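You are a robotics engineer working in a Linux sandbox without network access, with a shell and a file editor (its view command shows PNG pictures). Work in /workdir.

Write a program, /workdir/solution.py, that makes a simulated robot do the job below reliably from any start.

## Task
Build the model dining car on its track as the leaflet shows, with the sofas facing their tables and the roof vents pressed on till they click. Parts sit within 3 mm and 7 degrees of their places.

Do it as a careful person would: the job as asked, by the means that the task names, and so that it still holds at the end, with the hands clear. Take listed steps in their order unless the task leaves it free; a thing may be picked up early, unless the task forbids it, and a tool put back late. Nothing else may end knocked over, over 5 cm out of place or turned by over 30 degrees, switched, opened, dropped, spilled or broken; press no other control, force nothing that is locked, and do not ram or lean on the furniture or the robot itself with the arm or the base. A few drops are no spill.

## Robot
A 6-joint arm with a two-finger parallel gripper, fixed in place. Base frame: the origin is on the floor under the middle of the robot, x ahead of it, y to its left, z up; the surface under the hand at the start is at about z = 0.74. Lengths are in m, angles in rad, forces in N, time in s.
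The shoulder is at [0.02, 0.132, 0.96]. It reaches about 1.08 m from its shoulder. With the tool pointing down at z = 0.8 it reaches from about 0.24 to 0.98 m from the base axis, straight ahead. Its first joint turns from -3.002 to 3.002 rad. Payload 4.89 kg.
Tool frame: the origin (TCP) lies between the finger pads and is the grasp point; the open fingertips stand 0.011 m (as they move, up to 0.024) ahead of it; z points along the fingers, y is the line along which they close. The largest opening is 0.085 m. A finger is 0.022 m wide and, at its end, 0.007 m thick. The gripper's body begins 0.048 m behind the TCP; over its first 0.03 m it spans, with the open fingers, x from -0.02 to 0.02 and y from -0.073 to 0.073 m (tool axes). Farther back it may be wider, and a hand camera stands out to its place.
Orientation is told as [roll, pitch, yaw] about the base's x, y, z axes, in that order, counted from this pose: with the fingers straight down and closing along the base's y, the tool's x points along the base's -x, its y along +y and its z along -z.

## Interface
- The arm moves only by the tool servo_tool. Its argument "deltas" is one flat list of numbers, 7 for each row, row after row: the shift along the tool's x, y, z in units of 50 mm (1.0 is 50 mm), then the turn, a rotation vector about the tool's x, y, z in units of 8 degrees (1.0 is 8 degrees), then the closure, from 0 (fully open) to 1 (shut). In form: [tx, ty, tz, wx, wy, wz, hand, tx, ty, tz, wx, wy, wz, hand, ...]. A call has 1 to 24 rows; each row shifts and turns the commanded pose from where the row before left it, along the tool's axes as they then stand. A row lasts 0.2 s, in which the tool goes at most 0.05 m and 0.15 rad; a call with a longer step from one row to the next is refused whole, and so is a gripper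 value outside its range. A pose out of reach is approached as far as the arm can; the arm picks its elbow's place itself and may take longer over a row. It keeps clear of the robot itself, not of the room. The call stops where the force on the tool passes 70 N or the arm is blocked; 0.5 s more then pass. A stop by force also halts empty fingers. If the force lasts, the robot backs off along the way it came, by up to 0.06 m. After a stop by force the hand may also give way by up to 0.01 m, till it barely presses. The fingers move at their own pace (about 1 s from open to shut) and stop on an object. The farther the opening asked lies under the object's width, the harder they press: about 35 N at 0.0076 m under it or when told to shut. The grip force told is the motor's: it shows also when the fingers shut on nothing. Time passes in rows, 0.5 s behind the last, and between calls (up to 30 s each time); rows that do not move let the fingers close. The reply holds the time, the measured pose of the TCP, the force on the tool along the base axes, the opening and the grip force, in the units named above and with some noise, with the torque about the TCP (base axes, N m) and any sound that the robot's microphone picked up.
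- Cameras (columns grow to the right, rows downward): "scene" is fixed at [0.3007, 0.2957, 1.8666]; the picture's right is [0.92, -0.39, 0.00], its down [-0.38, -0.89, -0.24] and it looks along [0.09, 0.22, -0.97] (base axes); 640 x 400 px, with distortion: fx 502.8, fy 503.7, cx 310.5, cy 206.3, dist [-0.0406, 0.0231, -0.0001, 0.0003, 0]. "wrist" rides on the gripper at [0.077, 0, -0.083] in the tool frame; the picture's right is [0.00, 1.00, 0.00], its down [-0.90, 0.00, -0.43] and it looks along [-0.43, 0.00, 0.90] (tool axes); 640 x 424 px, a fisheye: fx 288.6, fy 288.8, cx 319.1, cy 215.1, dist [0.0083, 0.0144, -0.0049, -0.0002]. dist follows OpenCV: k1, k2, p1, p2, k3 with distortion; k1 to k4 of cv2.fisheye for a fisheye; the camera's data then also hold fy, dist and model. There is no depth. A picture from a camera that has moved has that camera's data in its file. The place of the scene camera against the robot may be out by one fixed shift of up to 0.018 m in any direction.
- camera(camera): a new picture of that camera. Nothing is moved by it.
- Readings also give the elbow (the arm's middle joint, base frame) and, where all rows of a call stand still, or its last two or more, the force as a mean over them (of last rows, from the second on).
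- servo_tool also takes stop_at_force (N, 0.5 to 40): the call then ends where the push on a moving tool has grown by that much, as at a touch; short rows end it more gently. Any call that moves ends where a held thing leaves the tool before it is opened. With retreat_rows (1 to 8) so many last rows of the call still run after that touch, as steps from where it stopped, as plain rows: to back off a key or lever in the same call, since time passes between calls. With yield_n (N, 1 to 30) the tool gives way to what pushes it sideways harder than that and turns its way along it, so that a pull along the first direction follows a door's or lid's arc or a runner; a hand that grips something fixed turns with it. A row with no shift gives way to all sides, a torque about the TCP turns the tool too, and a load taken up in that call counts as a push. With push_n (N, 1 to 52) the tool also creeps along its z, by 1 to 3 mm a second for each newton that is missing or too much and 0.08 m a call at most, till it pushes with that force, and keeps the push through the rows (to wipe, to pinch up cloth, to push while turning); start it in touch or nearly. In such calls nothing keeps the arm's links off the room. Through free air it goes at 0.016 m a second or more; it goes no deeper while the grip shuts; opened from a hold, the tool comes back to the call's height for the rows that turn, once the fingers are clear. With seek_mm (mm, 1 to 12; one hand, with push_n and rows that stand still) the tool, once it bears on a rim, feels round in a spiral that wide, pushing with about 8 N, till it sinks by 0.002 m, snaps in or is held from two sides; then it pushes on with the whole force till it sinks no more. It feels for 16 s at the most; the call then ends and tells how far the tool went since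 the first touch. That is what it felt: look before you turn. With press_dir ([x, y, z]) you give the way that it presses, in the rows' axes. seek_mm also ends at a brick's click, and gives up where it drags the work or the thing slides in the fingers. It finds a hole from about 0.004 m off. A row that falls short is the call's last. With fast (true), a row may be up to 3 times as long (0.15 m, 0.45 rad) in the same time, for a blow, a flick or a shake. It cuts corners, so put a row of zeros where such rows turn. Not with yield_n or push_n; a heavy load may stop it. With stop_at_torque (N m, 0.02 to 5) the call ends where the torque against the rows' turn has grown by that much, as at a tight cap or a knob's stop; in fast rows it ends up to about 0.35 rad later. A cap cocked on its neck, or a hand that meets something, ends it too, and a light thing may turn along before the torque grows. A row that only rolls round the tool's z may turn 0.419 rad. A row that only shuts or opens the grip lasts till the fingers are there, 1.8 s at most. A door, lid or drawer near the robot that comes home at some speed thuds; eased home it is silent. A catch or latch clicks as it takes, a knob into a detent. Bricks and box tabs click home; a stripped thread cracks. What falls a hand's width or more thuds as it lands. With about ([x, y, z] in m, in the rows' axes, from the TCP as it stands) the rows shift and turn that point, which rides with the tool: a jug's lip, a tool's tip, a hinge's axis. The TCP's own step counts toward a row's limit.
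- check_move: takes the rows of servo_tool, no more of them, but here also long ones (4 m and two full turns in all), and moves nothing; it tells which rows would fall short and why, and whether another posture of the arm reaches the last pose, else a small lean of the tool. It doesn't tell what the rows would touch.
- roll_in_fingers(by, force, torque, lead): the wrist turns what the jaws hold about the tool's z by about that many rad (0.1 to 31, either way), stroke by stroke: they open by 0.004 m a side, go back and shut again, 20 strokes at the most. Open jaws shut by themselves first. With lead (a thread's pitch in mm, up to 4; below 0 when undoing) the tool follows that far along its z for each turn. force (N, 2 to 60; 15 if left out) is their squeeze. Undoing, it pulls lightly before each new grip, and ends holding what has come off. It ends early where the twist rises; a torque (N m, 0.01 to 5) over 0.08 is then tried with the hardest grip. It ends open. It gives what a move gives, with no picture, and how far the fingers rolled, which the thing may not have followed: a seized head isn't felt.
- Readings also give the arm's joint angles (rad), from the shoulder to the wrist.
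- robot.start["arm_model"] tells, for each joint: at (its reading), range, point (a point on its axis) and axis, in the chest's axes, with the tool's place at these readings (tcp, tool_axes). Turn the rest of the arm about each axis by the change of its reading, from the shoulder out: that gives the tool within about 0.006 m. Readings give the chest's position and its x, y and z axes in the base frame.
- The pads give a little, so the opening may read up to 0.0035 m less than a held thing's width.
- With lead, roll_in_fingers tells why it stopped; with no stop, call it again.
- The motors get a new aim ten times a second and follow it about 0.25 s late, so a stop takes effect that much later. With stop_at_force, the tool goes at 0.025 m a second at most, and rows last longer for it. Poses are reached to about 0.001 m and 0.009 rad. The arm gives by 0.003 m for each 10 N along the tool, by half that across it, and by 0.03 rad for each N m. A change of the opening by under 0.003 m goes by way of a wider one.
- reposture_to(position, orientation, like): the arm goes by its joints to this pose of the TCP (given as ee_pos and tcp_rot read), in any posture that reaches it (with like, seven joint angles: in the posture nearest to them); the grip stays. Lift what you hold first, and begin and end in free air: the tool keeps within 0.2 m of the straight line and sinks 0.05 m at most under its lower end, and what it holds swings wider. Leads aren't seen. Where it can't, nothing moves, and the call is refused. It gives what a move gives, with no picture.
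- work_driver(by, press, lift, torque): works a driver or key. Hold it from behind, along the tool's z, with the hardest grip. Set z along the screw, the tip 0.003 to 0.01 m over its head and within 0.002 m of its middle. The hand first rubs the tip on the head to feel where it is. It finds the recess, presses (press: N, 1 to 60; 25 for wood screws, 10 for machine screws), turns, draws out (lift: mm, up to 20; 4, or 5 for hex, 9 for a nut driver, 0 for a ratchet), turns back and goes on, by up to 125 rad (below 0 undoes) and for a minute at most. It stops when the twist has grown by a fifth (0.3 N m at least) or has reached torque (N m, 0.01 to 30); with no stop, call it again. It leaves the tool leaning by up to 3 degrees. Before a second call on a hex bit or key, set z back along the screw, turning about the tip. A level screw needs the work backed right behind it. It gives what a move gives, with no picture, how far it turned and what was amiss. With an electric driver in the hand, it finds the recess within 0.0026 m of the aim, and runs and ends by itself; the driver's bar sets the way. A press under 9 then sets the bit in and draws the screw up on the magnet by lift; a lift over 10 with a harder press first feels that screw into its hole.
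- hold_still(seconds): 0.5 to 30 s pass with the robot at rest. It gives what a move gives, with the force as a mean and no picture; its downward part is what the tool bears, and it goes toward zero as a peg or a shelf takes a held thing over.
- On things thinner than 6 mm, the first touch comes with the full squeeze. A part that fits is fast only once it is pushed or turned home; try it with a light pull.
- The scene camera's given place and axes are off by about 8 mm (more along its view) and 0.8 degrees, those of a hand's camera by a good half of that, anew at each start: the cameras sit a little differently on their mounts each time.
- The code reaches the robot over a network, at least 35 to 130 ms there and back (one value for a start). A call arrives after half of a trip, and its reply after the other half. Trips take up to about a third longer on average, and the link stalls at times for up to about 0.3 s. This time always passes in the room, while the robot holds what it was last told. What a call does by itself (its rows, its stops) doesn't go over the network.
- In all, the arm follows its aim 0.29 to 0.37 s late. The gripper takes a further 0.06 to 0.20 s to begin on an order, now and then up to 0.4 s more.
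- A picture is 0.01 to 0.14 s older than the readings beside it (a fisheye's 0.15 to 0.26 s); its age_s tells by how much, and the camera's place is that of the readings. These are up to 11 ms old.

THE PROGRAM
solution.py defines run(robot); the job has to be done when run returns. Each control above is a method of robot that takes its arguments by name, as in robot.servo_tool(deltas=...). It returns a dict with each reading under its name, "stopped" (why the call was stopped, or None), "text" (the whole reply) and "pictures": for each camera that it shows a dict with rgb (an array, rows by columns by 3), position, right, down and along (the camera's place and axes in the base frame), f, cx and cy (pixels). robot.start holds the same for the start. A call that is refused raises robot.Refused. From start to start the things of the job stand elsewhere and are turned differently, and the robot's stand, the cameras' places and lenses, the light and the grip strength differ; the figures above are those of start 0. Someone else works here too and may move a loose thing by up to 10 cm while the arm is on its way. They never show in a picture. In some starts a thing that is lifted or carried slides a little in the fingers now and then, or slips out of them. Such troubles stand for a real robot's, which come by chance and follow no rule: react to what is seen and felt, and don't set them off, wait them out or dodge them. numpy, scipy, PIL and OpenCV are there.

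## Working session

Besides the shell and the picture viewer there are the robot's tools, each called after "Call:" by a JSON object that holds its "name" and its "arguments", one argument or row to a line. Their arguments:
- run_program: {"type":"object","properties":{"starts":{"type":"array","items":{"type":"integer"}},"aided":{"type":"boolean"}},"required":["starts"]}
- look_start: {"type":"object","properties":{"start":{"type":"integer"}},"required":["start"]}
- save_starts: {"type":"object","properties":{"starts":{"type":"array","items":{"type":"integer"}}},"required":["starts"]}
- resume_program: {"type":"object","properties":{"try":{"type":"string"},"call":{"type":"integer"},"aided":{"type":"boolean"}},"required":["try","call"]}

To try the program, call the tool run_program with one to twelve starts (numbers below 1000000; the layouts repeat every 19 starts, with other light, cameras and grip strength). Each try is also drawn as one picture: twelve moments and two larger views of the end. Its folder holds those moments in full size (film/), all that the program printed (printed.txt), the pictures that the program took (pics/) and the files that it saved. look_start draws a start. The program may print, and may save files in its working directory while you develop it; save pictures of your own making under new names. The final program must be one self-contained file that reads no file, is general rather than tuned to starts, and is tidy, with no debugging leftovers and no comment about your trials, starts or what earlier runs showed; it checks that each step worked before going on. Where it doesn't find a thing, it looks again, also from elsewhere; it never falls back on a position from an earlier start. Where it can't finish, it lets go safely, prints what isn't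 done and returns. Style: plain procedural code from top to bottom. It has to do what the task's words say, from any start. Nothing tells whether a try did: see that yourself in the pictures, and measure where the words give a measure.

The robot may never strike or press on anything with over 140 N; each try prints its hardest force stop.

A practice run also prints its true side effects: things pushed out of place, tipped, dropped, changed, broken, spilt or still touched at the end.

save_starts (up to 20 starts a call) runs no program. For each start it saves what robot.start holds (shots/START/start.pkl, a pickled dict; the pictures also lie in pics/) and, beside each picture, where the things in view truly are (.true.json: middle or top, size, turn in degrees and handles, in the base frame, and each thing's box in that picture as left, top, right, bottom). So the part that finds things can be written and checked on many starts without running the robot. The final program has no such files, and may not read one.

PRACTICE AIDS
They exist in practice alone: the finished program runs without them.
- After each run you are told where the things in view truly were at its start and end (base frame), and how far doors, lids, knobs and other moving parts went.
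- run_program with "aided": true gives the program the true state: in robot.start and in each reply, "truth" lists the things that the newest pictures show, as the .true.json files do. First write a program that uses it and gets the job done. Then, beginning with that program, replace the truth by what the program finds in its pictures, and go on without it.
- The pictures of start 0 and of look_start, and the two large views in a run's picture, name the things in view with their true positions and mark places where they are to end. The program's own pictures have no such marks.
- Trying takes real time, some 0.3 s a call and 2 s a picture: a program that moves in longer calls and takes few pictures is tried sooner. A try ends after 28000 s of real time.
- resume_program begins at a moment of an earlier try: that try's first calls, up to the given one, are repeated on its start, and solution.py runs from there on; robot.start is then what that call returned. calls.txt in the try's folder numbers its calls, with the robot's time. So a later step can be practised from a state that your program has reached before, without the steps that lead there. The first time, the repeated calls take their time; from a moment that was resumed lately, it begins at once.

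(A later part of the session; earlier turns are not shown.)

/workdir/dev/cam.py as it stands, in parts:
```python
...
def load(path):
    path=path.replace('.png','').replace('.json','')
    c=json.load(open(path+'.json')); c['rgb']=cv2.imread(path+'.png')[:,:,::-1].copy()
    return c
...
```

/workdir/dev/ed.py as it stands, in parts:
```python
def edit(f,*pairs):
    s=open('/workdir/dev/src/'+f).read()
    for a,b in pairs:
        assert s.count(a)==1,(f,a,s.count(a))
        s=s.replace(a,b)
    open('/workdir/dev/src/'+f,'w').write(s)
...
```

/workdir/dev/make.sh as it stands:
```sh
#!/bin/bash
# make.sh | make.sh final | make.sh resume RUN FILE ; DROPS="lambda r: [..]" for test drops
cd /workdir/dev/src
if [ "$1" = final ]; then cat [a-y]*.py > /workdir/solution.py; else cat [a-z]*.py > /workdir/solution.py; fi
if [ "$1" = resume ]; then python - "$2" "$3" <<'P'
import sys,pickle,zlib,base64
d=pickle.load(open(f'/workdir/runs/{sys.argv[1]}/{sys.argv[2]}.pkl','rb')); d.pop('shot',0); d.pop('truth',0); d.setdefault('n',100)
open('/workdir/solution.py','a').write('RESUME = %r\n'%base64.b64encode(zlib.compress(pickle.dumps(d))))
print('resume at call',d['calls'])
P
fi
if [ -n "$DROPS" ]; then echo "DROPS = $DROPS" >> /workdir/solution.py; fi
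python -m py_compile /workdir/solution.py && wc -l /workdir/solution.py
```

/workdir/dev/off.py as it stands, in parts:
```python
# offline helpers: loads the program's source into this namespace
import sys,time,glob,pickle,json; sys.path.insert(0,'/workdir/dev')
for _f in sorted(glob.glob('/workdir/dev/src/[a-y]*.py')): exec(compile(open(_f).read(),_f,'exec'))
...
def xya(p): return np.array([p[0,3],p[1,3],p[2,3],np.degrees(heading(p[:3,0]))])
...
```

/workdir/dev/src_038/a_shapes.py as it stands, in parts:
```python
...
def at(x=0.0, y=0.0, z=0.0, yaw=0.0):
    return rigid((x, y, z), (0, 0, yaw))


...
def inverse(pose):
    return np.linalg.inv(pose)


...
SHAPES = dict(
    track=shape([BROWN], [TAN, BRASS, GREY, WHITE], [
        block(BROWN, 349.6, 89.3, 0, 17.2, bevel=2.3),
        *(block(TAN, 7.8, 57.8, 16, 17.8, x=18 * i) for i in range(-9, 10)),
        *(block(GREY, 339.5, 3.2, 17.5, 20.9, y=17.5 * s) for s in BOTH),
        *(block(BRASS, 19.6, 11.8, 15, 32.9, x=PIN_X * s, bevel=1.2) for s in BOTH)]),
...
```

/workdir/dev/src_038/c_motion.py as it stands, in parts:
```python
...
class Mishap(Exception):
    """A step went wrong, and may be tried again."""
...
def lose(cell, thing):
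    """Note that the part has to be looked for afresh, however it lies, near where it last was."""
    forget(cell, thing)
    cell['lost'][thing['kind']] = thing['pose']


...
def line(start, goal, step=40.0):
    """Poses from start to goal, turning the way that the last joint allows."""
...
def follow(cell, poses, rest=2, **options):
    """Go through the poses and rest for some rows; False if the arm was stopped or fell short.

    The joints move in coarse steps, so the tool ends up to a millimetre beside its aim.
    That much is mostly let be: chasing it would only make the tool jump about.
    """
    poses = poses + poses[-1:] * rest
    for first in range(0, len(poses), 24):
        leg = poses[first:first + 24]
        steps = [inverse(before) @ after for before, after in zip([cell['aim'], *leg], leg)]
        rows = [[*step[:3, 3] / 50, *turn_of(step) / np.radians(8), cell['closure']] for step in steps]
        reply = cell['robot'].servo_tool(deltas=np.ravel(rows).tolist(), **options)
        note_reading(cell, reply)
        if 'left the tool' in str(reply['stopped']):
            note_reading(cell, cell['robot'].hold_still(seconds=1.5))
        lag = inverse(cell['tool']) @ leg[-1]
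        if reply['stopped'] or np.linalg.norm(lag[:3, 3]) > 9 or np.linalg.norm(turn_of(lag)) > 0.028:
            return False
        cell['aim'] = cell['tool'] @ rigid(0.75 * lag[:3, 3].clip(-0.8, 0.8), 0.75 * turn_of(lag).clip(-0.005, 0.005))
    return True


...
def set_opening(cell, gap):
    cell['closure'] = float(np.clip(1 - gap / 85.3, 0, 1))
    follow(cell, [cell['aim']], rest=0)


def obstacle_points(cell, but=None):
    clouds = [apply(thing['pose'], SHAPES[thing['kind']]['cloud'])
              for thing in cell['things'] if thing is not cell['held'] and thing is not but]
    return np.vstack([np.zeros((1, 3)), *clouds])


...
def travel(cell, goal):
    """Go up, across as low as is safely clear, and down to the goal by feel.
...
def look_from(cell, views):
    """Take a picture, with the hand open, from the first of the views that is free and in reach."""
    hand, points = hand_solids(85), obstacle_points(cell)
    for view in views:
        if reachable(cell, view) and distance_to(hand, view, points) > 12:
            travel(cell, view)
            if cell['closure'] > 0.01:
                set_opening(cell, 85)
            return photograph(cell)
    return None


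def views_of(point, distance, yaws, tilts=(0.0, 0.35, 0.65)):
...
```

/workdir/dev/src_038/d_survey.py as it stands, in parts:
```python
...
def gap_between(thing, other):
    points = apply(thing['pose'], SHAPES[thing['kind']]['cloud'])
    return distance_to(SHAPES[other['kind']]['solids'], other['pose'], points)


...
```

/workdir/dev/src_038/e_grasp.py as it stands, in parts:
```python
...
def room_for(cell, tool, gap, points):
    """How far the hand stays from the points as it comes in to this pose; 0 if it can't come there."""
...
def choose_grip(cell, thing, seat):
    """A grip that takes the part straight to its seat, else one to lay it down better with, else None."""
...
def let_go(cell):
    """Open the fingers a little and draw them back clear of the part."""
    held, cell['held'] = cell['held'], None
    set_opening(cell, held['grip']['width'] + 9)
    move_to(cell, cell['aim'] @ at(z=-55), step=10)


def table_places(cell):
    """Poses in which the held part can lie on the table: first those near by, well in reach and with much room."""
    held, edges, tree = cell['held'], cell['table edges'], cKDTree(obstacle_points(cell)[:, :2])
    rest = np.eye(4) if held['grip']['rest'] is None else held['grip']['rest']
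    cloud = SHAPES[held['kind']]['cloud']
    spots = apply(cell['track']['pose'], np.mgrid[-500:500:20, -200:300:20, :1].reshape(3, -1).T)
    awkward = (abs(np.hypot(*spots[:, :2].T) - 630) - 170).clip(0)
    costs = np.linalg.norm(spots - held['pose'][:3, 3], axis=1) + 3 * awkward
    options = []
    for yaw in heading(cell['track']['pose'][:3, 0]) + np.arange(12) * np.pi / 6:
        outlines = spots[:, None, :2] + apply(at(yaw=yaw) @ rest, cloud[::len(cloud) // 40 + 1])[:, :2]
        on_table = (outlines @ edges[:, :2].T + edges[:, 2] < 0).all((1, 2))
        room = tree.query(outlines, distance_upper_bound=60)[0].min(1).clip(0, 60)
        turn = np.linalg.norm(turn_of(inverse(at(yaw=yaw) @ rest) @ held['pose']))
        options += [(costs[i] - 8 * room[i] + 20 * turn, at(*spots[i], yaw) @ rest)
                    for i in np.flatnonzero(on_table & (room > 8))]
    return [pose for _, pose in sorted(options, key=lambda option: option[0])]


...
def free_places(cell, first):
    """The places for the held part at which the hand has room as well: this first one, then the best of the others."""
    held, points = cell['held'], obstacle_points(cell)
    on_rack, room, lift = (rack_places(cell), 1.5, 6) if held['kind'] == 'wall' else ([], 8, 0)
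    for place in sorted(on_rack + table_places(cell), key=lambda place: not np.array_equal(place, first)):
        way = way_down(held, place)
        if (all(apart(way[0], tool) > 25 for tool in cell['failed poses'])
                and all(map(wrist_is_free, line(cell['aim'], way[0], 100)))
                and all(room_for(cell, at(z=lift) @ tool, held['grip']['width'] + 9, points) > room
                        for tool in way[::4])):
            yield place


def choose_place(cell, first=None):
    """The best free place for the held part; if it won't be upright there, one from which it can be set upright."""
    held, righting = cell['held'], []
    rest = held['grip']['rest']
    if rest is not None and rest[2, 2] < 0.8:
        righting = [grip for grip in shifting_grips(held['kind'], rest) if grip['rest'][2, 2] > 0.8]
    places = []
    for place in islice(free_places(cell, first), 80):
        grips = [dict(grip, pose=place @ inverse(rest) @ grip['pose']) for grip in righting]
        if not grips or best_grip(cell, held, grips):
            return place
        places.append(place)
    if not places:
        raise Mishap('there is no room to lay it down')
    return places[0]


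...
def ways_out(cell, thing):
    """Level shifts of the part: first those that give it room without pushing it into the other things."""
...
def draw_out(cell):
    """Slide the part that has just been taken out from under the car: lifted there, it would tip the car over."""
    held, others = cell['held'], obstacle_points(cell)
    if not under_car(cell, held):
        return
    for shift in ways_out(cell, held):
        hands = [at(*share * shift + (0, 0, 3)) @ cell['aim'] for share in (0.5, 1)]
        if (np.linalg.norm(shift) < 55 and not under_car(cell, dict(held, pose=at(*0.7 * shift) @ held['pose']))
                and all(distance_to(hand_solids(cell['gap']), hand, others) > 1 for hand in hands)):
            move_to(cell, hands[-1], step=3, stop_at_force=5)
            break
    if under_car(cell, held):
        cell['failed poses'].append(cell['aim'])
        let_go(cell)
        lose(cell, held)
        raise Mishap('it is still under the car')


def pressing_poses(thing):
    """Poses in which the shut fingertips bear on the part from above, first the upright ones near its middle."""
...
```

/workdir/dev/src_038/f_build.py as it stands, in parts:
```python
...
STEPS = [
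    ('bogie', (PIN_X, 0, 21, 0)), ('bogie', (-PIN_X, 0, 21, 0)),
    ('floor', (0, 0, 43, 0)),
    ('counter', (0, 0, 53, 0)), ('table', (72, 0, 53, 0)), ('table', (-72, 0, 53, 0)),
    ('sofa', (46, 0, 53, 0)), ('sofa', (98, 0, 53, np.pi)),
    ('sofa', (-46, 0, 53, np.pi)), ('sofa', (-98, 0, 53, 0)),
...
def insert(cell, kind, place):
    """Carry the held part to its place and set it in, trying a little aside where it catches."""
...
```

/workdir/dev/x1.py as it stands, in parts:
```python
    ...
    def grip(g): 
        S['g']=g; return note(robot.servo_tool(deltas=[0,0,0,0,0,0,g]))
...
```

View /tmp/a.png

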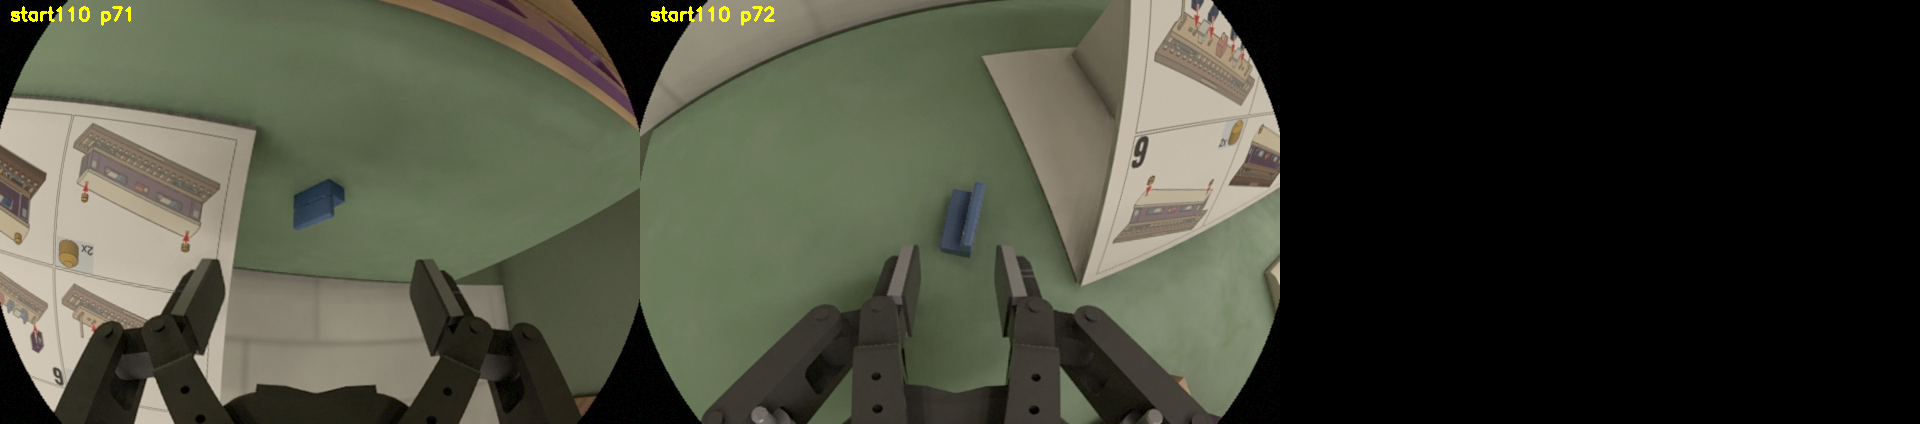

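```bash
cd /workdir; cat > /tmp/mover.py <<'EOF'
import pickle,glob,numpy as np
for run in sorted(glob.glob('/workdir/runs/03[1269]_start*')):
    first=[];done=set()
    for f in sorted(glob.glob(run+'/p*.pkl')):
        d=pickle.load(open(f,'rb')); c=d['cell']
        if c['held'] or not d['truth']: continue
        for t in c['things']:
            nm=dict(floor='carriage floor', sofa='model sofa', table='model table', counter='model counter', end='carriage end', roof='carriage roof',bogie='bogie').get(t['kind'])
            if not nm or t['placed'] or 'grip' in t or abs(t['pose'][2,3]-c['table'])>.5 or t['pose'][2,2]<.999: continue
            if np.linalg.norm(c['tool'][:2,3]-t['pose'][:2,3])>60: continue
            L=[x for x in d['truth'] if x['name']==nm]
            if not L: continue
            x=min(L,key=lambda x:np.linalg.norm(np.array(x['centre'][:2])*1000-t['pose'][:2,3])); e=np.array(x['centre'][:2])*1000-t['pose'][:2,3]
            if 10<np.linalg.norm(e)<130 and nm not in done and x['tilt']==0:
                done.add(nm); print(run[-12:],f[-7:-4],nm,'moved %.0f'%np.linalg.norm(e),'r %.0f -> %.0f'%(np.linalg.norm(t['pose'][:2,3]),np.linalg.norm(x['centre'][:2])*1000),'dyaw %.0f'%((x['yaw']-np.degrees(np.arctan2(t['pose'][1,0],t['pose'][0,0]))+90)%180-90))
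EOF
python /tmp/mover.py
```

```text
/031_start58 051 model sofa moved 70 r 737 -> 693 dyaw -61
/031_start69 057 model sofa moved 79 r 824 -> 868 dyaw -8
/032_start75 087 model sofa moved 92 r 772 -> 863 dyaw -6
/032_start82 023 bogie moved 63 r 528 -> 568 dyaw -2
036_start100 018 bogie moved 51 r 734 -> 784 dyaw 0
036_start106 018 bogie moved 55 r 617 -> 653 dyaw -5
/036_start96 030 carriage floor moved 98 r 536 -> 493 dyaw 1
/036_start98 051 model sofa moved 76 r 618 -> 650 dyaw -11
039_start103 015 bogie moved 73 r 687 -> 749 dyaw -3
039_start111 014 bogie moved 80 r 499 -> 572 dyaw 4
039_start111 039 model sofa moved 21 r 474 -> 454 dyaw -10
039_start113 040 model table moved 75 r 668 -> 718 dyaw -8
039_start115 048 model sofa moved 91 r 737 -> 825 dyaw 4
039_start116 014 bogie moved 72 r 680 -> 630 dyaw 15
```

```bash
cd /workdir; cat dev/ed.py; cat > /tmp/e9.py <<'EOF'
import sys; sys.path.insert(0,'/workdir/dev')
from ed import *
edit('e_grasp.py',
("if held['kind'] == 'wall' else ([], 8, 0)","if held['kind'] == 'wall' else ([], 8, 4)"),
('''def table_places(cell):''','''def give_up_grip(cell, reason):
    """Let go of a part that has not been lifted, so as to try another grip."""
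    held = cell['held']
    cell['failed poses'].append(cell['aim'])
    let_go(cell)
    lose(cell, held)
    raise Mishap(reason)


def table_places(cell):'''),
('''        cell['failed poses'].append(cell['aim'])
        let_go(cell)
        lose(cell, held)
        raise Mishap('it is still under the car')
''','''        give_up_grip(cell, 'it is still under the car')
'''),
('''    if not places:
        raise Mishap('there is no room to lay it down')
    return places[0]
''','''    if places:
        return places[0]
    if held['pose'][2, 3] < held['grip']['pose'][2, 3] + 5:
        give_up_grip(cell, 'it cannot be laid down in this grip')
    raise Mishap('there is no room to lay it down')
'''))
edit('c_motion.py',
('''        if 'left the tool' in str(reply['stopped']):
''','''        if 'left the tool' in str(reply['stopped']):
            if not cell['held']:
                return follow(cell, line(cell['aim'], leg[0], 10) + poses[first + 1:], 0, **options)
'''))
EOF
python /tmp/e9.py; cat > dev/t_mc.py <<'EOF'
# planning under measuring noise and moved parts, on all layouts
exec(open('/workdir/dev/off.py').read())
import collections,copy,re
part,nparts,mode,N=int(sys.argv[1]),int(sys.argv[2]),sys.argv[3],int(sys.argv[4])
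lay={}
for f in sorted(glob.glob('/workdir/runs/03[1269]_start*/s00.pkl')): lay[int(re.search(r'start(\d+)',f)[1])%19]=f
def outcome(c,t,seat):
    for k in range(4):
        g=choose_grip(c,t,seat)
        if g and g['rest'] is None: return 'drag '*k+'fit'
        if g:
            t['pose']=g['pose']; t['in hand']=inverse(g['tool']); t['grip']=g
            c.update(held=t,aim=g['pose']@g['tool'])
            return 'drag '*k+('shift' if next(free_places(c,None),None) is not None else 'NOROOM')
        others=obstacle_points(c,but=t)
        tools = list(islice((tool for tool in pressing_poses(t) if room_for(c, tool, 0, others) > 3), 60))
        r=next(((s,tool) for s,tool in product(ways_out(c,t)[:40],tools) if all(room_for(c, at(*share * s) @ tool, 0, others) > 3 for share in (1, 0.7, 0.35))),None)
        if not r: return 'STUCK'
        t['pose']=at(*r[0])@t['pose']
    return 'STUCK'
tot=collections.Counter()
for L in sorted(lay)[part::nparts]:
    rng=np.random.default_rng(L); c0=pickle.load(open(lay[L],'rb'))['cell']; T=c0['track']['pose']; c0.setdefault('failed poses',[])
    for i,t0 in enumerate(c0['things']):
        if t0['placed'] or t0['kind']=='wall': continue
        res=collections.Counter()
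        for n in range(N):
            c=copy.deepcopy(c0); t=c['things'][i]; seat=T@at(*[p for k,p in STEPS if k==t['kind']][-1 if (inverse(T)@t['pose'])[0,3]<0 else 0])
            for o in c['things'][1:]: o['pose']=o['pose']@at(*rng.normal(0,.8 if o['kind']!='leaflet' else 2,2),0,rng.normal(0,.25/SHAPES[o['kind']]['radius']))
            if mode=='move':
                p=t['pose']
                for _ in range(30):
                    a=rng.uniform(0,6.3); t['pose']=at(*rng.uniform(40,100)*np.array([np.cos(a),np.sin(a)]))@p@at(yaw=rng.uniform(-.3,.3))
                    if all(gap_between(t,o)>15 for o in c['things'] if o is not t) and 330<T[:2,1]@t['pose'][:2,3] and np.hypot(*t['pose'][:2,3])<max(1000,np.hypot(*p[:2,3])): break
                else: continue
            r=np.hypot(*t['pose'][:2,3]); where=xya(inverse(T)@t['pose']).round(); o=outcome(c,t,seat); res[o]+=1
            if o[-1].isupper() and mode=='move': print('   ',L,t['kind'],round(r),where,o,flush=True)
            if mode=='noise' and n==2 and res['fit']==3: break
        tot+=res
        if set(res)!={'fit'} and mode=='noise': print(L,t0['kind'],round(np.hypot(*t0['pose'][:2,3])),dict(res),flush=True)
print(len(lay),tot)
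EOF
export OMP_NUM_THREADS=1; (timeout 560 python dev/t_mc.py 0 2 noise 20 > /tmp/m0.txt 2>&1 & timeout 560 python dev/t_mc.py 1 2 noise 20 > /tmp/m1.txt 2>&1; wait); cat /tmp/m0.txt /tmp/m1.txt
```

```text
def edit(f,*pairs):
    s=open('/workdir/dev/src/'+f).read()
    for a,b in pairs:
        assert s.count(a)==1,(f,a,s.count(a))
        s=s.replace(a,b)
    open('/workdir/dev/src/'+f,'w').write(s)
def between(f,a,b,new):
    s=open('/workdir/dev/src/'+f).read(); i=s.index(a); j=s.index(b,i) if b else len(s)
    open('/workdir/dev/src/'+f,'w').write(s[:i]+new+s[j:])
8 sofa 981 {'shift': 20}
12 table 1012 {'shift': 20}
14 counter 889 {'shift': 18, 'fit': 2}
18 sofa 976 {'shift': 20}
19 Counter({'fit': 440, 'shift': 78})
3 sofa 546 {'shift': 18, 'fit': 2}
5 table 957 {'shift': 20}
7 table 963 {'shift': 20}
7 table 996 {'shift': 20}
9 counter 911 {'shift': 20}
11 sofa 742 {'shift': 18, 'fit': 2}
15 bogie 973 {'shift': 16, 'fit': 4}
15 sofa 1061 {'shift': 20}
19 Counter({'fit': 389, 'shift': 152})
```

```bash
cd /workdir; export OMP_NUM_THREADS=1; (timeout 570 python dev/t_mc.py 0 2 move 8 > /tmp/m0.txt 2>&1 & timeout 570 python dev/t_mc.py 1 2 move 8 > /tmp/m1.txt 2>&1; wait); cat /tmp/m0.txt /tmp/m1.txt
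```

```text
19 Counter({'fit': 1111, 'shift': 51})
19 Counter({'fit': 1007, 'shift': 51, 'drag shift': 1})
```

```bash
cd /workdir; export OMP_NUM_THREADS=1; sed "s/if t0\['placed'\] or t0\['kind'\]=='wall': continue/if t0['placed'] or t0['kind']=='wall' or np.hypot(*t0['pose'][:2,3])<RMIN: continue/; s/max(1000,/max(1080,/; s/^tot=/RMIN=float(sys.argv[5]); tot=/" dev/t_mc.py > /tmp/mc2.py; (timeout 570 python /tmp/mc2.py 0 1 noise 80 1050 > /tmp/m0.txt 2>&1 & timeout 570 python /tmp/mc2.py 0 1 move 25 940 > /tmp/m1.txt 2>&1; wait); cat /tmp/m0.txt /tmp/m1.txt
```

```text
15 sofa 1061 {'shift': 80}
19 Counter({'shift': 80})
19 Counter({'shift': 161, 'fit': 35, 'drag shift': 4})
```

```bash
cd /workdir; cat > /tmp/e9.py <<'EOF'
import sys; sys.path.insert(0,'/workdir/dev')
from ed import *
edit('c_motion.py',
('''    """Take a picture, with the hand open, from the first of the views that is free and in reach."""
''','''    """Take a picture from the first of the views that is free and in reach, or from where the arm got to."""
'''),
('''            travel(cell, view)
            if cell['closure'] > 0.01:
                set_opening(cell, 85)
''','''            try:
                travel(cell, view)
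                if cell['closure'] > 0.01:
                    set_opening(cell, 85)
            except Mishap as trouble:
                print(f'While looking: {trouble}.')
'''))
EOF
python /tmp/e9.py; DROPS='lambda r: r.choice(17,3,replace=False).tolist()' dev/make.sh
```

```text
1999 /workdir/solution.py
```

Call:
{"name": "run_program", "arguments": {
  "starts": [110,117,118,119,120,121,123,125,129,131,133,134],
  "aided": true
}}

```text
start 110: the program ran to its end; ended at 1151 s after 545 calls; force stops 0; side effects: none; picture: runs/040_start110/film.png
truly, at the start (base frame, m): bogie middle [0.23, 0.574, 0.755], turned -25.0 degrees; bogie middle [0.89, 0.394, 0.755], turned -156.0 degrees; carriage floor middle [0.426, 0.398, 0.781], turned 120.0 degrees; model sofa middle [0.21, 0.728, 0.754], turned 111.0 degrees; model sofa middle [0.481, 0.946, 0.754], turned -75.0 degrees; model sofa middle [0.692, 0.236, 0.754], turned -55.0 degrees; model sofa middle [0.678, 0.085, 0.754], turned 174.0 degrees; model table middle [0.469, 0.725, 0.75], turned -152.0 degrees; model table middle [0.294, 0.635, 0.75], turned -112.0 degrees; model counter middle [0.331, 0.675, 0.759], turned 60.0 degrees; carriage end middle [0.572, 0.209, 0.765], turned -145.0 degrees; carriage end middle [0.744, 0.298, 0.765], turned -61.0 degrees; window wall middle [0.3, 0.81, 0.771], turned -37.0 degrees; window wall middle [0.33, 0.85, 0.771], turned -37.0 degrees; carriage roof middle [0.65, 0.558, 0.748], turned -45.0 degrees; roof vent middle [0.678, 0.365, 0.747], turned 92.0 degrees
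truly, at the end (base frame, m): carriage floor middle [0.506, 0.506, 0.824], turned 135.0 degrees; carriage end middle [0.408, 0.605, 0.818], turned 136.0 degrees; carriage end middle [0.605, 0.408, 0.818], turned -45.0 degrees; window wall middle [0.489, 0.49, 0.818], turned -45.0 degrees; carriage roof middle [0.506, 0.506, 0.85], turned -45.0 degrees; roof vent middle [0.603, 0.409, 0.866], turned 93.0 degrees; roof vent middle [0.409, 0.603, 0.866], turned 75.0 degrees; track plinth middle [0.506, 0.506, 0.756], turned -45.0 degrees; slotted rack middle [0.315, 0.83, 0.75], turned -37.0 degrees; leaflet middle [0.693, 0.778, 0.873], turned -47.0 degrees
The bogie: it slipped out of the fingers.
The counter: it slipped out of the fingers.
The vent: it slipped out of the fingers.
The vent: it slipped out of the fingers.
The dining car is built.

start 117: the program ran to its end; ended at 1757 s after 735 calls; force stops 0; side effects: none; picture: runs/040_start117/film.png
truly, at the start (base frame, m): bogie middle [0.603, 0.471, 0.755], turned 18.0 degrees; bogie middle [0.523, -0.096, 0.755], turned -34.0 degrees; carriage floor middle [0.555, 0.14, 0.781], turned -96.0 degrees; model sofa middle [0.494, 0.484, 0.754], turned -31.0 degrees; model sofa middle [0.658, 0.629, 0.754], turned -92.0 degrees; model sofa middle [0.537, -0.304, 0.754], turned 85.0 degrees; model sofa middle [0.495, -0.23, 0.754], turned -104.0 degrees; model table middle [0.704, 0.411, 0.75], turned -143.0 degrees; model table middle [0.505, 0.614, 0.75], turned 87.0 degrees; model counter middle [0.576, 0.622, 0.759], turned -84.0 degrees; carriage end middle [0.554, -0.2, 0.765], turned -17.0 degrees; carriage end middle [0.711, -0.142, 0.765], turned 7.0 degrees; window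 wall middle [0.788, 0.433, 0.771], turned -90.0 degrees; window wall middle [0.838, 0.433, 0.771], turned -90.0 degrees; carriage roof middle [0.759, 0.091, 0.748], turned -89.0 degrees; roof vent middle [0.666, -0.243, 0.747], turned 128.0 degrees
truly, at the end (base frame, m): bogie middle [0.665, 0.262, 0.776], turned -90.0 degrees; bogie middle [0.665, 0.038, 0.776], turned 90.0 degrees; carriage floor middle [0.665, 0.149, 0.824], turned -90.0 degrees; model sofa middle [0.665, 0.247, 0.807], turned 90.0 degrees; model sofa middle [0.665, 0.103, 0.807], turned 90.0 degrees; model table middle [0.665, 0.077, 0.803], turned -90.0 degrees; model table middle [0.665, 0.221, 0.803], turned -90.0 degrees; model counter middle [0.664, 0.149, 0.812], turned -90.0 degrees; carriage end middle [0.664, 0.289, 0.818], turned 90.0 degrees; carriage end middle [0.665, 0.01, 0.818], turned -89.0 degrees; window wall middle [0.641, 0.15, 0.818], turned -90.0 degrees; carriage roof middle [0.665, 0.149, 0.85], turned 90.0 degrees; roof vent middle [0.664, 0.287, 0.866], turned 122.0 degrees; roof vent middle [0.665, 0.012, 0.866], turned 16.0 degrees; track plinth middle [0.665, 0.15, 0.756], turned -90.0 degrees; slotted rack middle [0.813, 0.433, 0.75], turned -90.0 degrees
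The bogie: it slipped out of the fingers.
The end: it slipped out of the fingers.
The wall: it slipped out of the fingers.
The wall: it slipped out of the fingers.
The roof: it slipped out of the fingers.
The roof: it slipped out of the fingers.
The roof: it slipped out of the fingers.
The vent: it could not be taken.
The vent: it slipped out of the fingers.
The dining car is built.

start 118: the program ran to its end; ended at 1886 s after 833 calls; force stops 0; side effects: none; picture: runs/040_start118/film.png
truly, at the start (base frame, m): bogie middle [0.144, 0.542, 0.755], turned -69.0 degrees; bogie middle [0.592, 0.321, 0.755], turned 78.0 degrees; carriage floor middle [0.299, 0.504, 0.781], turned -44.0 degrees; model sofa middle [0.245, 0.713, 0.754], turned 80.0 degrees; model sofa middle [0.071, 0.779, 0.754], turned -179.0 degrees; model sofa middle [0.864, 0.358, 0.754], turned 123.0 degrees; model sofa middle [0.775, 0.151, 0.754], turned 14.0 degrees; model table middle [0.104, 0.703, 0.75], turned -83.0 degrees; model table middle [0.253, 0.436, 0.75], turned 49.0 degrees; model counter middle [0.187, 0.679, 0.759], turned -160.0 degrees; carriage end middle [0.755, 0.374, 0.765], turned 91.0 degrees; carriage end middle [0.624, 0.166, 0.765], turned 79.0 degrees; window wall middle [0.289, 0.803, 0.771], turned -42.0 degrees; window wall middle [0.322, 0.84, 0.771], turned -42.0 degrees; carriage roof middle [0.57, 0.552, 0.748], turned -31.0 degrees; roof vent middle [0.441, 0.25, 0.747], turned -61.0 degrees
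truly, at the end (base frame, m): carriage floor middle [0.433, 0.505, 0.824], turned -45.0 degrees; carriage end middle [0.532, 0.406, 0.818], turned -45.0 degrees; carriage end middle [0.334, 0.604, 0.818], turned 134.0 degrees; window wall middle [0.416, 0.489, 0.818], turned -45.0 degrees; carriage roof middle [0.433, 0.506, 0.85], turned -45.0 degrees; roof vent middle [0.531, 0.408, 0.866], turned 40.0 degrees; roof vent middle [0.336, 0.603, 0.866], turned 28.0 degrees; track plinth middle [0.435, 0.506, 0.756], turned -45.0 degrees; slotted rack middle [0.306, 0.821, 0.75], turned -42.0 degrees; leaflet middle [0.668, 0.754, 0.873], turned -42.0 degrees
The sofa: it slipped out of the fingers.
The wall: it slipped out of the fingers.
The wall: it slipped out of the fingers.
The wall: there is no way to get at it.
The dining car is built.

start 119: the program ran to its end; ended at 1315 s after 617 calls; force stops 0; side effects: none; picture: runs/040_start119/film.png
truly, at the start (base frame, m): bogie middle [0.203, 0.705, 0.755], turned 166.0 degrees; bogie middle [0.664, 0.283, 0.755], turned 64.0 degrees; carriage floor middle [0.311, 0.449, 0.781], turned 148.0 degrees; model sofa middle [0.065, 0.73, 0.754], turned 52.0 degrees; model sofa middle [0.008, 0.707, 0.754], turned -94.0 degrees; model sofa middle [0.589, 0.359, 0.754], turned -92.0 degrees; model sofa middle [0.772, 0.19, 0.754], turned -174.0 degrees; model table middle [0.398, 0.87, 0.75], turned -32.0 degrees; model table middle [0.121, 0.749, 0.75], turned 53.0 degrees; model counter middle [0.168, 0.646, 0.759], turned 52.0 degrees; carriage end middle [0.695, 0.385, 0.765], turned -76.0 degrees; carriage end middle [0.527, 0.209, 0.765], turned 84.0 degrees; window wall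 middle [0.234, 0.834, 0.771], turned -49.0 degrees; window wall middle [0.272, 0.867, 0.771], turned -49.0 degrees; carriage roof middle [0.518, 0.585, 0.748], turned -44.0 degrees; roof vent middle [0.589, 0.621, 0.747], turned -35.0 degrees
truly, at the end (base frame, m): carriage floor middle [0.4, 0.54, 0.824], turned 135.0 degrees; carriage end middle [0.301, 0.639, 0.818], turned 136.0 degrees; carriage end middle [0.499, 0.442, 0.818], turned -45.0 degrees; window wall middle [0.384, 0.524, 0.818], turned -45.0 degrees; carriage roof middle [0.4, 0.541, 0.85], turned -45.0 degrees; roof vent middle [0.302, 0.638, 0.866], turned -107.0 degrees; roof vent middle [0.497, 0.443, 0.866], turned 132.0 degrees; track plinth middle [0.4, 0.541, 0.756], turned -45.0 degrees; leaflet middle [0.655, 0.769, 0.873], turned -42.0 degrees
The bogie: it could not be taken.
The counter: it slipped out of the fingers.
The sofa: it slipped out of the fingers.
The vent: it slipped out of the fingers.
The dining car is built.

start 120: the program ran to its end; ended at 1050 s after 469 calls; force stops 0; side effects: none; picture: runs/040_start120/film.png
truly, at the start (base frame, m): bogie middle [0.139, 0.509, 0.755], turned -67.0 degrees; bogie middle [0.397, 0.172, 0.755], turned 51.0 degrees; carriage floor middle [0.289, 0.36, 0.781], turned -44.0 degrees; model sofa middle [0.236, 0.615, 0.754], turned -96.0 degrees; model sofa middle [0.171, 0.627, 0.754], turned -43.0 degrees; model sofa middle [0.508, 0.138, 0.754], turned -85.0 degrees; model sofa middle [0.682, 0.208, 0.754], turned -141.0 degrees; model table middle [0.171, 0.37, 0.75], turned -155.0 degrees; model table middle [-0.029, 0.576, 0.75], turned 128.0 degrees; model counter middle [0.143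, 0.694, 0.759], turned -16.0 degrees; carriage end middle [0.598, 0.266, 0.765], turned -68.0 degrees; carriage end middle [0.622, 0.095, 0.765], turned 165.0 degrees; window wall middle [0.216, 0.757, 0.771], turned -44.0 degrees; window wall middle [0.251, 0.793, 0.771], turned -44.0 degrees; carriage roof middle [0.477, 0.504, 0.748], turned -38.0 degrees; roof vent middle [0.522, 0.225, 0.747], turned 61.0 degrees
truly, at the end (base frame, m): bogie middle [0.443, 0.355, 0.776], turned -45.0 degrees; bogie middle [0.088, 0.51, 0.755], turned -78.0 degrees; carriage floor middle [0.289, 0.36, 0.781], turned -44.0 degrees; model sofa middle [0.236, 0.615, 0.754], turned -96.0 degrees; model sofa middle [0.171, 0.627, 0.754], turned -43.0 degrees; model sofa middle [0.508, 0.138, 0.754], turned -85.0 degrees; model sofa middle [0.682, 0.208, 0.754], turned -141.0 degrees; model table middle [0.171, 0.37, 0.75], turned -155.0 degrees; model table middle [-0.029, 0.576, 0.75], turned 128.0 degrees; model counter middle [0.143, 0.694, 0.759], turned -16.0 degrees; carriage end middle [0.598, 0.265, 0.765], turned -67.0 degrees; carriage end middle [0.622, 0.095, 0.765], turned 165.0 degrees; window wall middle [0.216, 0.757, 0.771], turned -44.0 degrees; window wall middle [0.251, 0.793, 0.771], turned -44.0 degrees; carriage roof middle [0.477, 0.504, 0.748], turned -38.0 degrees; roof vent middle [0.522, 0.225, 0.747], turned 61.0 degrees
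The bogie: it slipped out of the fingers.
The bogie: it could not be taken.
The bogie: the arm did not get to where it had to go.
The bogie: the arm did not get to where it had to go.
The bogie: the arm did not get to where it had to go.
The bogie: the arm did not get to where it had to go.
The bogie: the arm did not get to where it had to go.
The bogie: the arm did not get to where it had to go.
The bogie: the arm did not get to where it had to go.
The bogie: the arm did not get to where it had to go.
The bogie: the arm did not get to where it had to go.
The bogie: the arm did not get to where it had to go.
The bogie: the arm did not get to where it had to go.
The bogie: the arm did not get to where it had to go.
Not finished: the bogie could not be put in its place. Not in place: bogie, floor, counter, table, table, sofa, sofa, sofa, sofa, end, end, wall, wall, roof, vent, vent
While clearing away: the arm did not get to where it had to go.
While clearing away: the arm did not get to where it had to go.

start 121: the program ran to its end; ended at 1294 s after 637 calls; force stops 0; side effects: none; picture: runs/040_start121/film.png
truly, at the start (base frame, m): bogie middle [0.154, 0.586, 0.755], turned -92.0 degrees; bogie middle [0.511, 0.247, 0.755], turned 162.0 degrees; carriage floor middle [0.35, 0.421, 0.781], turned -45.0 degrees; model sofa middle [0.246, 0.668, 0.754], turned -71.0 degrees; model sofa middle [0.029, 0.713, 0.754], turned -76.0 degrees; model sofa middle [0.382, 0.302, 0.754], turned 35.0 degrees; model sofa middle [0.63, 0.134, 0.754], turned -124.0 degrees; model table middle [0.399, 0.876, 0.75], turned -84.0 degrees; model table middle [0.305, 0.948, 0.75], turned -21.0 degrees; model counter middle [0.399, 0.664, 0.759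], turned 161.0 degrees; carriage end middle [0.593, 0.333, 0.765], turned -93.0 degrees; carriage end middle [0.83, 0.435, 0.765], turned 95.0 degrees; window wall middle [0.251, 0.797, 0.771], turned -45.0 degrees; window wall middle [0.286, 0.832, 0.771], turned -45.0 degrees; carriage roof middle [0.596, 0.53, 0.748], turned 129.0 degrees; roof vent middle [0.698, 0.279, 0.747], turned 37.0 degrees
truly, at the end (base frame, m): carriage floor middle [0.435, 0.505, 0.824], turned -45.0 degrees; carriage end middle [0.336, 0.603, 0.818], turned 135.0 degrees; carriage end middle [0.534, 0.407, 0.818], turned -45.0 degrees; window wall middle [0.419, 0.488, 0.818], turned -45.0 degrees; carriage roof middle [0.435, 0.504, 0.85], turned 135.0 degrees; roof vent middle [0.337, 0.602, 0.866], turned -8.0 degrees; roof vent middle [0.532, 0.408, 0.866], turned -113.0 degrees; track plinth middle [0.435, 0.506, 0.756], turned -45.0 degrees; leaflet middle [0.72, 0.708, 0.873], turned -38.0 degrees
The bogie: it slipped out of the fingers.
The table: it slipped out of the fingers.
The sofa: it slipped out of the fingers.
The end: it is not where it was.
The dining car is built.

start 123: the program ran to its end; ended at 2084 s after 1109 calls; force stops 0; side effects: none; picture: runs/040_start123/film.png
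truly, at the start (base frame, m): bogie middle [0.131, 0.547, 0.755], turned -155.0 degrees; bogie middle [0.628, 0.101, 0.755], turned 68.0 degrees; carriage floor middle [0.326, 0.291, 0.781], turned -43.0 degrees; model sofa middle [0.172, 0.485, 0.754], turned 77.0 degrees; model sofa middle [0.094, 0.747, 0.754], turned 50.0 degrees; model sofa middle [0.747, 0.28, 0.754], turned -4.0 degrees; model sofa middle [0.369, 0.363, 0.754], turned -88.0 degrees; model table middle [0.022, 0.63, 0.75], turned -80.0 degrees; model table middle [0.299, 0.446, 0.75], turned 102.0 degrees; model counter middle [0.356, 0.839, 0.759], turned 58.0 degrees; carriage end middle [0.841, 0.404, 0.765], turned -138.0 degrees; carriage end middle [0.717, 0.218, 0.765], turned -167.0 degrees; window wall middle [0.265, 0.727, 0.771], turned -43.0 degrees; window wall middle [0.299, 0.764, 0.771], turned -43.0 degrees; carriage roof middle [0.558, 0.466, 0.748], turned -43.0 degrees; roof vent middle [0.502, 0.113, 0.747], turned 104.0 degrees
truly, at the end (base frame, m): bogie middle [0.514, 0.356, 0.776], turned 135.0 degrees; carriage floor middle [0.434, 0.436, 0.824], turned -45.0 degrees; model sofa middle [0.172, 0.485, 0.754], turned 77.0 degrees; model sofa middle [0.094, 0.747, 0.754], turned 50.0 degrees; model sofa middle [0.421, 0.278, 0.754], turned -75.0 degrees; model sofa middle [0.468, 0.403, 0.807], turned 135.0 degrees; model table middle [0.384, 0.486, 0.803], turned 135.0 degrees; model table middle [0.415, 0.302, 0.75], turned 105.0 degrees; model counter middle [0.435, 0.435, 0.812], turned -45.0 degrees; carriage end middle [0.841, 0.404, 0.765], turned -138.0 degrees; carriage end middle [0.717, 0.218, 0.765], turned -167.0 degrees; window wall middle [0.265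, 0.727, 0.771], turned -43.0 degrees; window wall middle [0.299, 0.764, 0.771], turned -43.0 degrees; carriage roof middle [0.558, 0.466, 0.748], turned -43.0 degrees; roof vent middle [0.502, 0.113, 0.747], turned 104.0 degrees; roof vent middle [0.558, 0.075, 0.747], turned 10.0 degrees
The sofa: it would not go in.
The sofa: it would not go in.
The sofa: it would not go in.
The sofa: it would not go in.
The sofa: it would not go in.
The sofa: it could not be taken.
The sofa: it would not go in.
The sofa: it would not go in.
The sofa: it would not go in.
The sofa: it would not go in.
The sofa: it would not go in.
The sofa: it would not go in.
The sofa: it would not go in.
The sofa: it would not go in.
Not finished: the sofa could not be put in its place. Not in place: sofa, sofa, sofa, end, end, wall, wall, roof, vent, vent

start 125: the program ran to its end; ended at 1275 s after 597 calls; force stops 0; side effects: none; picture: runs/040_start125/film.png
truly, at the start (base frame, m): bogie middle [-0.013, 0.617, 0.755], turned 167.0 degrees; bogie middle [0.429, 0.19, 0.755], turned -57.0 degrees; carriage floor middle [0.252, 0.407, 0.781], turned -48.0 degrees; model sofa middle [0.106, 0.671, 0.754], turned 94.0 degrees; model sofa middle [0.186, 0.628, 0.754], turned 116.0 degrees; model sofa middle [0.706, 0.232, 0.754], turned -93.0 degrees; model sofa middle [0.621, 0.079, 0.754], turned 73.0 degrees; model table middle [0.385, 0.792, 0.75], turned 159.0 degrees; model table middle [0.115, 0.578, 0.75], turned 49.0 degrees; model counter middle [0.145, 0.405, 0.759], turned -101.0 degrees; carriage end middle [0.631, 0.259, 0.765], turned 62.0 degrees; carriage end middle [0.522, 0.14, 0.765], turned -31.0 degrees; window wall middle [0.198, 0.734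, 0.771], turned -48.0 degrees; window wall middle [0.235, 0.767, 0.771], turned -48.0 degrees; carriage roof middle [0.517, 0.463, 0.748], turned -51.0 degrees; roof vent middle [0.472, 0.089, 0.747], turned -162.0 degrees
truly, at the end (base frame, m): carriage floor middle [0.364, 0.435, 0.824], turned -45.0 degrees; carriage end middle [0.463, 0.337, 0.818], turned -45.0 degrees; carriage end middle [0.265, 0.533, 0.818], turned 135.0 degrees; window wall middle [0.347, 0.419, 0.818], turned -45.0 degrees; carriage roof middle [0.364, 0.436, 0.85], turned -45.0 degrees; roof vent middle [0.461, 0.338, 0.866], turned -28.0 degrees; roof vent middle [0.267, 0.533, 0.866], turned -104.0 degrees; track plinth middle [0.364, 0.435, 0.756], turned -45.0 degrees; slotted rack middle [0.217, 0.75, 0.75], turned -48.0 degrees; leaflet middle [0.631, 0.617, 0.873], turned -41.0 degrees
The floor: it slipped out of the fingers.
The counter: it slipped out of the fingers.
The table: it could not be taken.
The sofa: it slipped out of the fingers.
The end: it slipped out of the fingers.
The wall: it slipped out of the fingers.
The vent: it slipped out of the fingers.
The dining car is built.

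start 129: the program ran to its end; ended at 1172 s after 481 calls; force stops 1, the hardest at 70 N; side effects: none; picture: runs/040_start129/film.png
truly, at the start (base frame, m): bogie middle [0.23, 0.574, 0.755], turned -25.0 degrees; bogie middle [0.89, 0.394, 0.755], turned -156.0 degrees; carriage floor middle [0.426, 0.398, 0.781], turned 120.0 degrees; model sofa middle [0.21, 0.728, 0.754], turned 111.0 degrees; model sofa middle [0.481, 0.946, 0.754], turned -75.0 degrees; model sofa middle [0.692, 0.236, 0.754], turned -55.0 degrees; model sofa middle [0.678, 0.085, 0.754], turned 174.0 degrees; model table middle [0.469, 0.725, 0.75], turned -152.0 degrees; model table middle [0.294, 0.635, 0.75], turned -112.0 degrees; model counter middle [0.331, 0.675, 0.759], turned 60.0 degrees; carriage end middle [0.572, 0.209, 0.765], turned -145.0 degrees; carriage end middle [0.744, 0.298, 0.765], turned -61.0 degrees; window wall middle [0.3, 0.81, 0.771], turned -37.0 degrees; window wall middle [0.33, 0.85, 0.771], turned -37.0 degrees; carriage roof middle [0.65, 0.558, 0.748], turned -45.0 degrees; roof vent middle [0.678, 0.365, 0.747], turned 92.0 degrees
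truly, at the end (base frame, m): bogie middle [0.426, 0.585, 0.776], turned 135.0 degrees; carriage floor middle [0.505, 0.507, 0.824], turned 135.0 degrees; model sofa middle [0.21, 0.728, 0.754], turned 111.0 degrees; model sofa middle [0.481, 0.946, 0.754], turned -75.0 degrees; model sofa middle [0.692, 0.236, 0.754], turned -55.0 degrees; model sofa middle [0.678, 0.085, 0.754], turned 174.0 degrees; model table middle [0.557, 0.456, 0.803], turned -45.0 degrees; model table middle [0.369, 0.509, 0.749], turned -99.0 degrees; model counter middle [0.505, 0.507, 0.812], turned -45.0 degrees; carriage end middle [0.572, 0.209, 0.765], turned -145.0 degrees; carriage end middle [0.744, 0.298, 0.765], turned -61.0 degrees; window wall middle [0.3, 0.81, 0.771], turned -37.0 degrees; window wall middle [0.33, 0.85, 0.771], turned -37.0 degrees; carriage roof middle [0.65, 0.558, 0.748], turned -45.0 degrees; roof vent middle [0.678, 0.365, 0.747], turned 92.0 degrees; roof vent middle [0.656, 0.148, 0.747], turned 168.0 degrees
The bogie: it could not be taken.
The bogie: it slipped out of the fingers.
The bogie: it slipped out of the fingers.
The bogie: it could not be taken.
The table: it slipped out of the fingers.
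The table: it could not be taken.
The table: it could not be taken.
The table: it could not be taken.
The table: it could not be taken.
The table: it could not be taken.
The table: it could not be taken.
The table: it could not be taken.
The table: it could not be taken.
The table: it could not be taken.
The table: it could not be taken.
The table: it could not be taken.
The table: it could not be taken.
The table: it could not be taken.
Not finished: the table could not be put in its place. Not in place: table, sofa, sofa, sofa, sofa, end, end, wall, wall, roof, vent, vent

start 131: the program ran to its end; ended at 1437 s after 702 calls; force stops 0; side effects: none; picture: runs/040_start131/film.png
truly, at the start (base frame, m): bogie middle [0.569, 0.527, 0.755], turned 59.0 degrees; bogie middle [0.685, -0.299, 0.755], turned -135.0 degrees; carriage floor middle [0.532, 0.128, 0.781], turned -88.0 degrees; model sofa middle [0.536, 0.655, 0.754], turned 12.0 degrees; model sofa middle [0.576, 0.433, 0.754], turned 126.0 degrees; model sofa middle [0.499, -0.069, 0.754], turned 15.0 degrees; model sofa middle [0.69, -0.086, 0.754], turned -99.0 degrees; model table middle [0.536, 0.367, 0.75], turned -175.0 degrees; model table middle [0.48, 0.54, 0.75], turned -42.0 degrees; model counter middle [0.476, 0.328, 0.759], turned -125.0 degrees; carriage end middle [0.778, -0.14, 0.765], turned -99.0 degrees; carriage end middle [0.508, -0.298, 0.765], turned -21.0 degrees; window wall middle [0.693, 0.523, 0.771], turned -98.0 degrees; window wall middle [0.742, 0.516, 0.771], turned -98.0 degrees; carriage roof middle [0.8, 0.166, 0.748], turned -97.0 degrees; roof vent middle [0.796, -0.022, 0.747], turned 49.0 degrees
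truly, at the end (base frame, m): carriage floor middle [0.665, 0.151, 0.824], turned -90.0 degrees; carriage end middle [0.664, 0.29, 0.818], turned 91.0 degrees; window wall middle [0.641, 0.151, 0.818], turned -90.0 degrees; carriage roof middle [0.665, 0.15, 0.85], turned -89.0 degrees; roof vent middle [0.666, 0.013, 0.866], turned 106.0 degrees; roof vent middle [0.664, 0.288, 0.866], turned 75.0 degrees; track plinth middle [0.665, 0.15, 0.756], turned -90.0 degrees; slotted rack middle [0.718, 0.519, 0.75], turned -98.0 degrees; leaflet middle [0.988, 0.241, 0.873], turned -89.0 degrees
The table: it slipped out of the fingers.
The sofa: it slipped out of the fingers.
The sofa: it slipped out of the fingers.
The end: it slipped out of the fingers.
The end: it could not be taken.
The vent: it slipped out of the fingers.
The dining car is built.

start 133: the program ran to its end; ended at 1167 s after 569 calls; force stops 0; side effects: none; picture: runs/040_start133/film.png
truly, at the start (base frame, m): bogie middle [0.188, 0.695, 0.755], turned 7.0 degrees; bogie middle [0.856, 0.302, 0.755], turned -71.0 degrees; carriage floor middle [0.405, 0.365, 0.781], turned 146.0 degrees; model sofa middle [0.309, 0.634, 0.754], turned -124.0 degrees; model sofa middle [0.286, 0.58, 0.754], turned 147.0 degrees; model sofa middle [0.622, 0.254, 0.754], turned -11.0 degrees; model sofa middle [0.657, 0.317, 0.754], turned 159.0 degrees; model table middle [0.378, 0.847, 0.75], turned -158.0 degrees; model table middle [0.251, 0.534, 0.75], turned 142.0 degrees; model counter middle [0.065, 0.66, 0.759], turned 31.0 degrees; carriage end middle [0.598, 0.154, 0.765], turned 78.0 degrees; carriage end middle [0.7, 0.21, 0.765], turned 175.0 degrees; window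 wall middle [0.304, 0.757, 0.771], turned -45.0 degrees; window wall middle [0.339, 0.792, 0.771], turned -45.0 degrees; carriage roof middle [0.559, 0.544, 0.748], turned -44.0 degrees; roof vent middle [0.673, 0.536, 0.747], turned -158.0 degrees
truly, at the end (base frame, m): carriage floor middle [0.47, 0.469, 0.824], turned 135.0 degrees; carriage end middle [0.372, 0.567, 0.818], turned 134.0 degrees; carriage end middle [0.569, 0.37, 0.818], turned -45.0 degrees; window wall middle [0.453, 0.452, 0.818], turned -45.0 degrees; carriage roof middle [0.47, 0.468, 0.85], turned -45.0 degrees; roof vent middle [0.373, 0.566, 0.866], turned 125.0 degrees; roof vent middle [0.568, 0.371, 0.866], turned -25.0 degrees; track plinth middle [0.47, 0.47, 0.756], turned -45.0 degrees; leaflet middle [0.659, 0.759, 0.873], turned -39.0 degrees
The bogie: it slipped out of the fingers.
The table: it slipped out of the fingers.
The table: it could not be taken.
The vent: it slipped out of the fingers.
The dining car is built.

start 134: the program ran to its end; ended at 1026 s after 489 calls; force stops 0; side effects: none; picture: runs/040_start134/film.png
truly, at the start (base frame, m): bogie middle [0.503, 0.558, 0.755], turned 48.0 degrees; bogie middle [0.481, -0.216, 0.755], turned 72.0 degrees; carriage floor middle [0.466, 0.073, 0.781], turned -85.0 degrees; model sofa middle [0.508, 0.472, 0.754], turned -134.0 degrees; model sofa middle [0.578, 0.459, 0.754], turned 107.0 degrees; model sofa middle [0.69, -0.256, 0.754], turned 168.0 degrees; model sofa middle [0.551, -0.281, 0.754], turned -44.0 degrees; model table middle [0.523, 0.281, 0.75], turned -135.0 degrees; model table middle [0.453, 0.358, 0.75], turned 13.0 degrees; model counter middle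 [0.548, 0.407, 0.759], turned 175.0 degrees; carriage end middle [0.613, -0.408, 0.765], turned -69.0 degrees; carriage end middle [0.584, -0.2, 0.765], turned -60.0 degrees; window wall middle [0.727, 0.423, 0.771], turned -95.0 degrees; window wall middle [0.777, 0.418, 0.771], turned -95.0 degrees; carriage roof middle [0.754, 0.05, 0.748], turned -95.0 degrees; roof vent middle [0.613, -0.264, 0.747], turned -11.0 degrees
truly, at the end (base frame, m): carriage floor middle [0.615, 0.099, 0.824], turned -90.0 degrees; carriage end middle [0.615, -0.04, 0.818], turned -91.0 degrees; carriage end middle [0.615, 0.239, 0.818], turned 90.0 degrees; window wall middle [0.592, 0.1, 0.818], turned -90.0 degrees; carriage roof middle [0.615, 0.1, 0.85], turned -90.0 degrees; roof vent middle [0.615, 0.237, 0.866], turned -70.0 degrees; roof vent middle [0.615, -0.038, 0.866], turned -31.0 degrees; track plinth middle [0.615, 0.1, 0.756], turned -90.0 degrees; leaflet middle [0.937, 0.006, 0.873], turned -95.0 degrees
The bogie: it slipped out of the fingers.
The floor: it slipped out of the fingers.
The sofa: it slipped out of the fingers.
The dining car is built.
```

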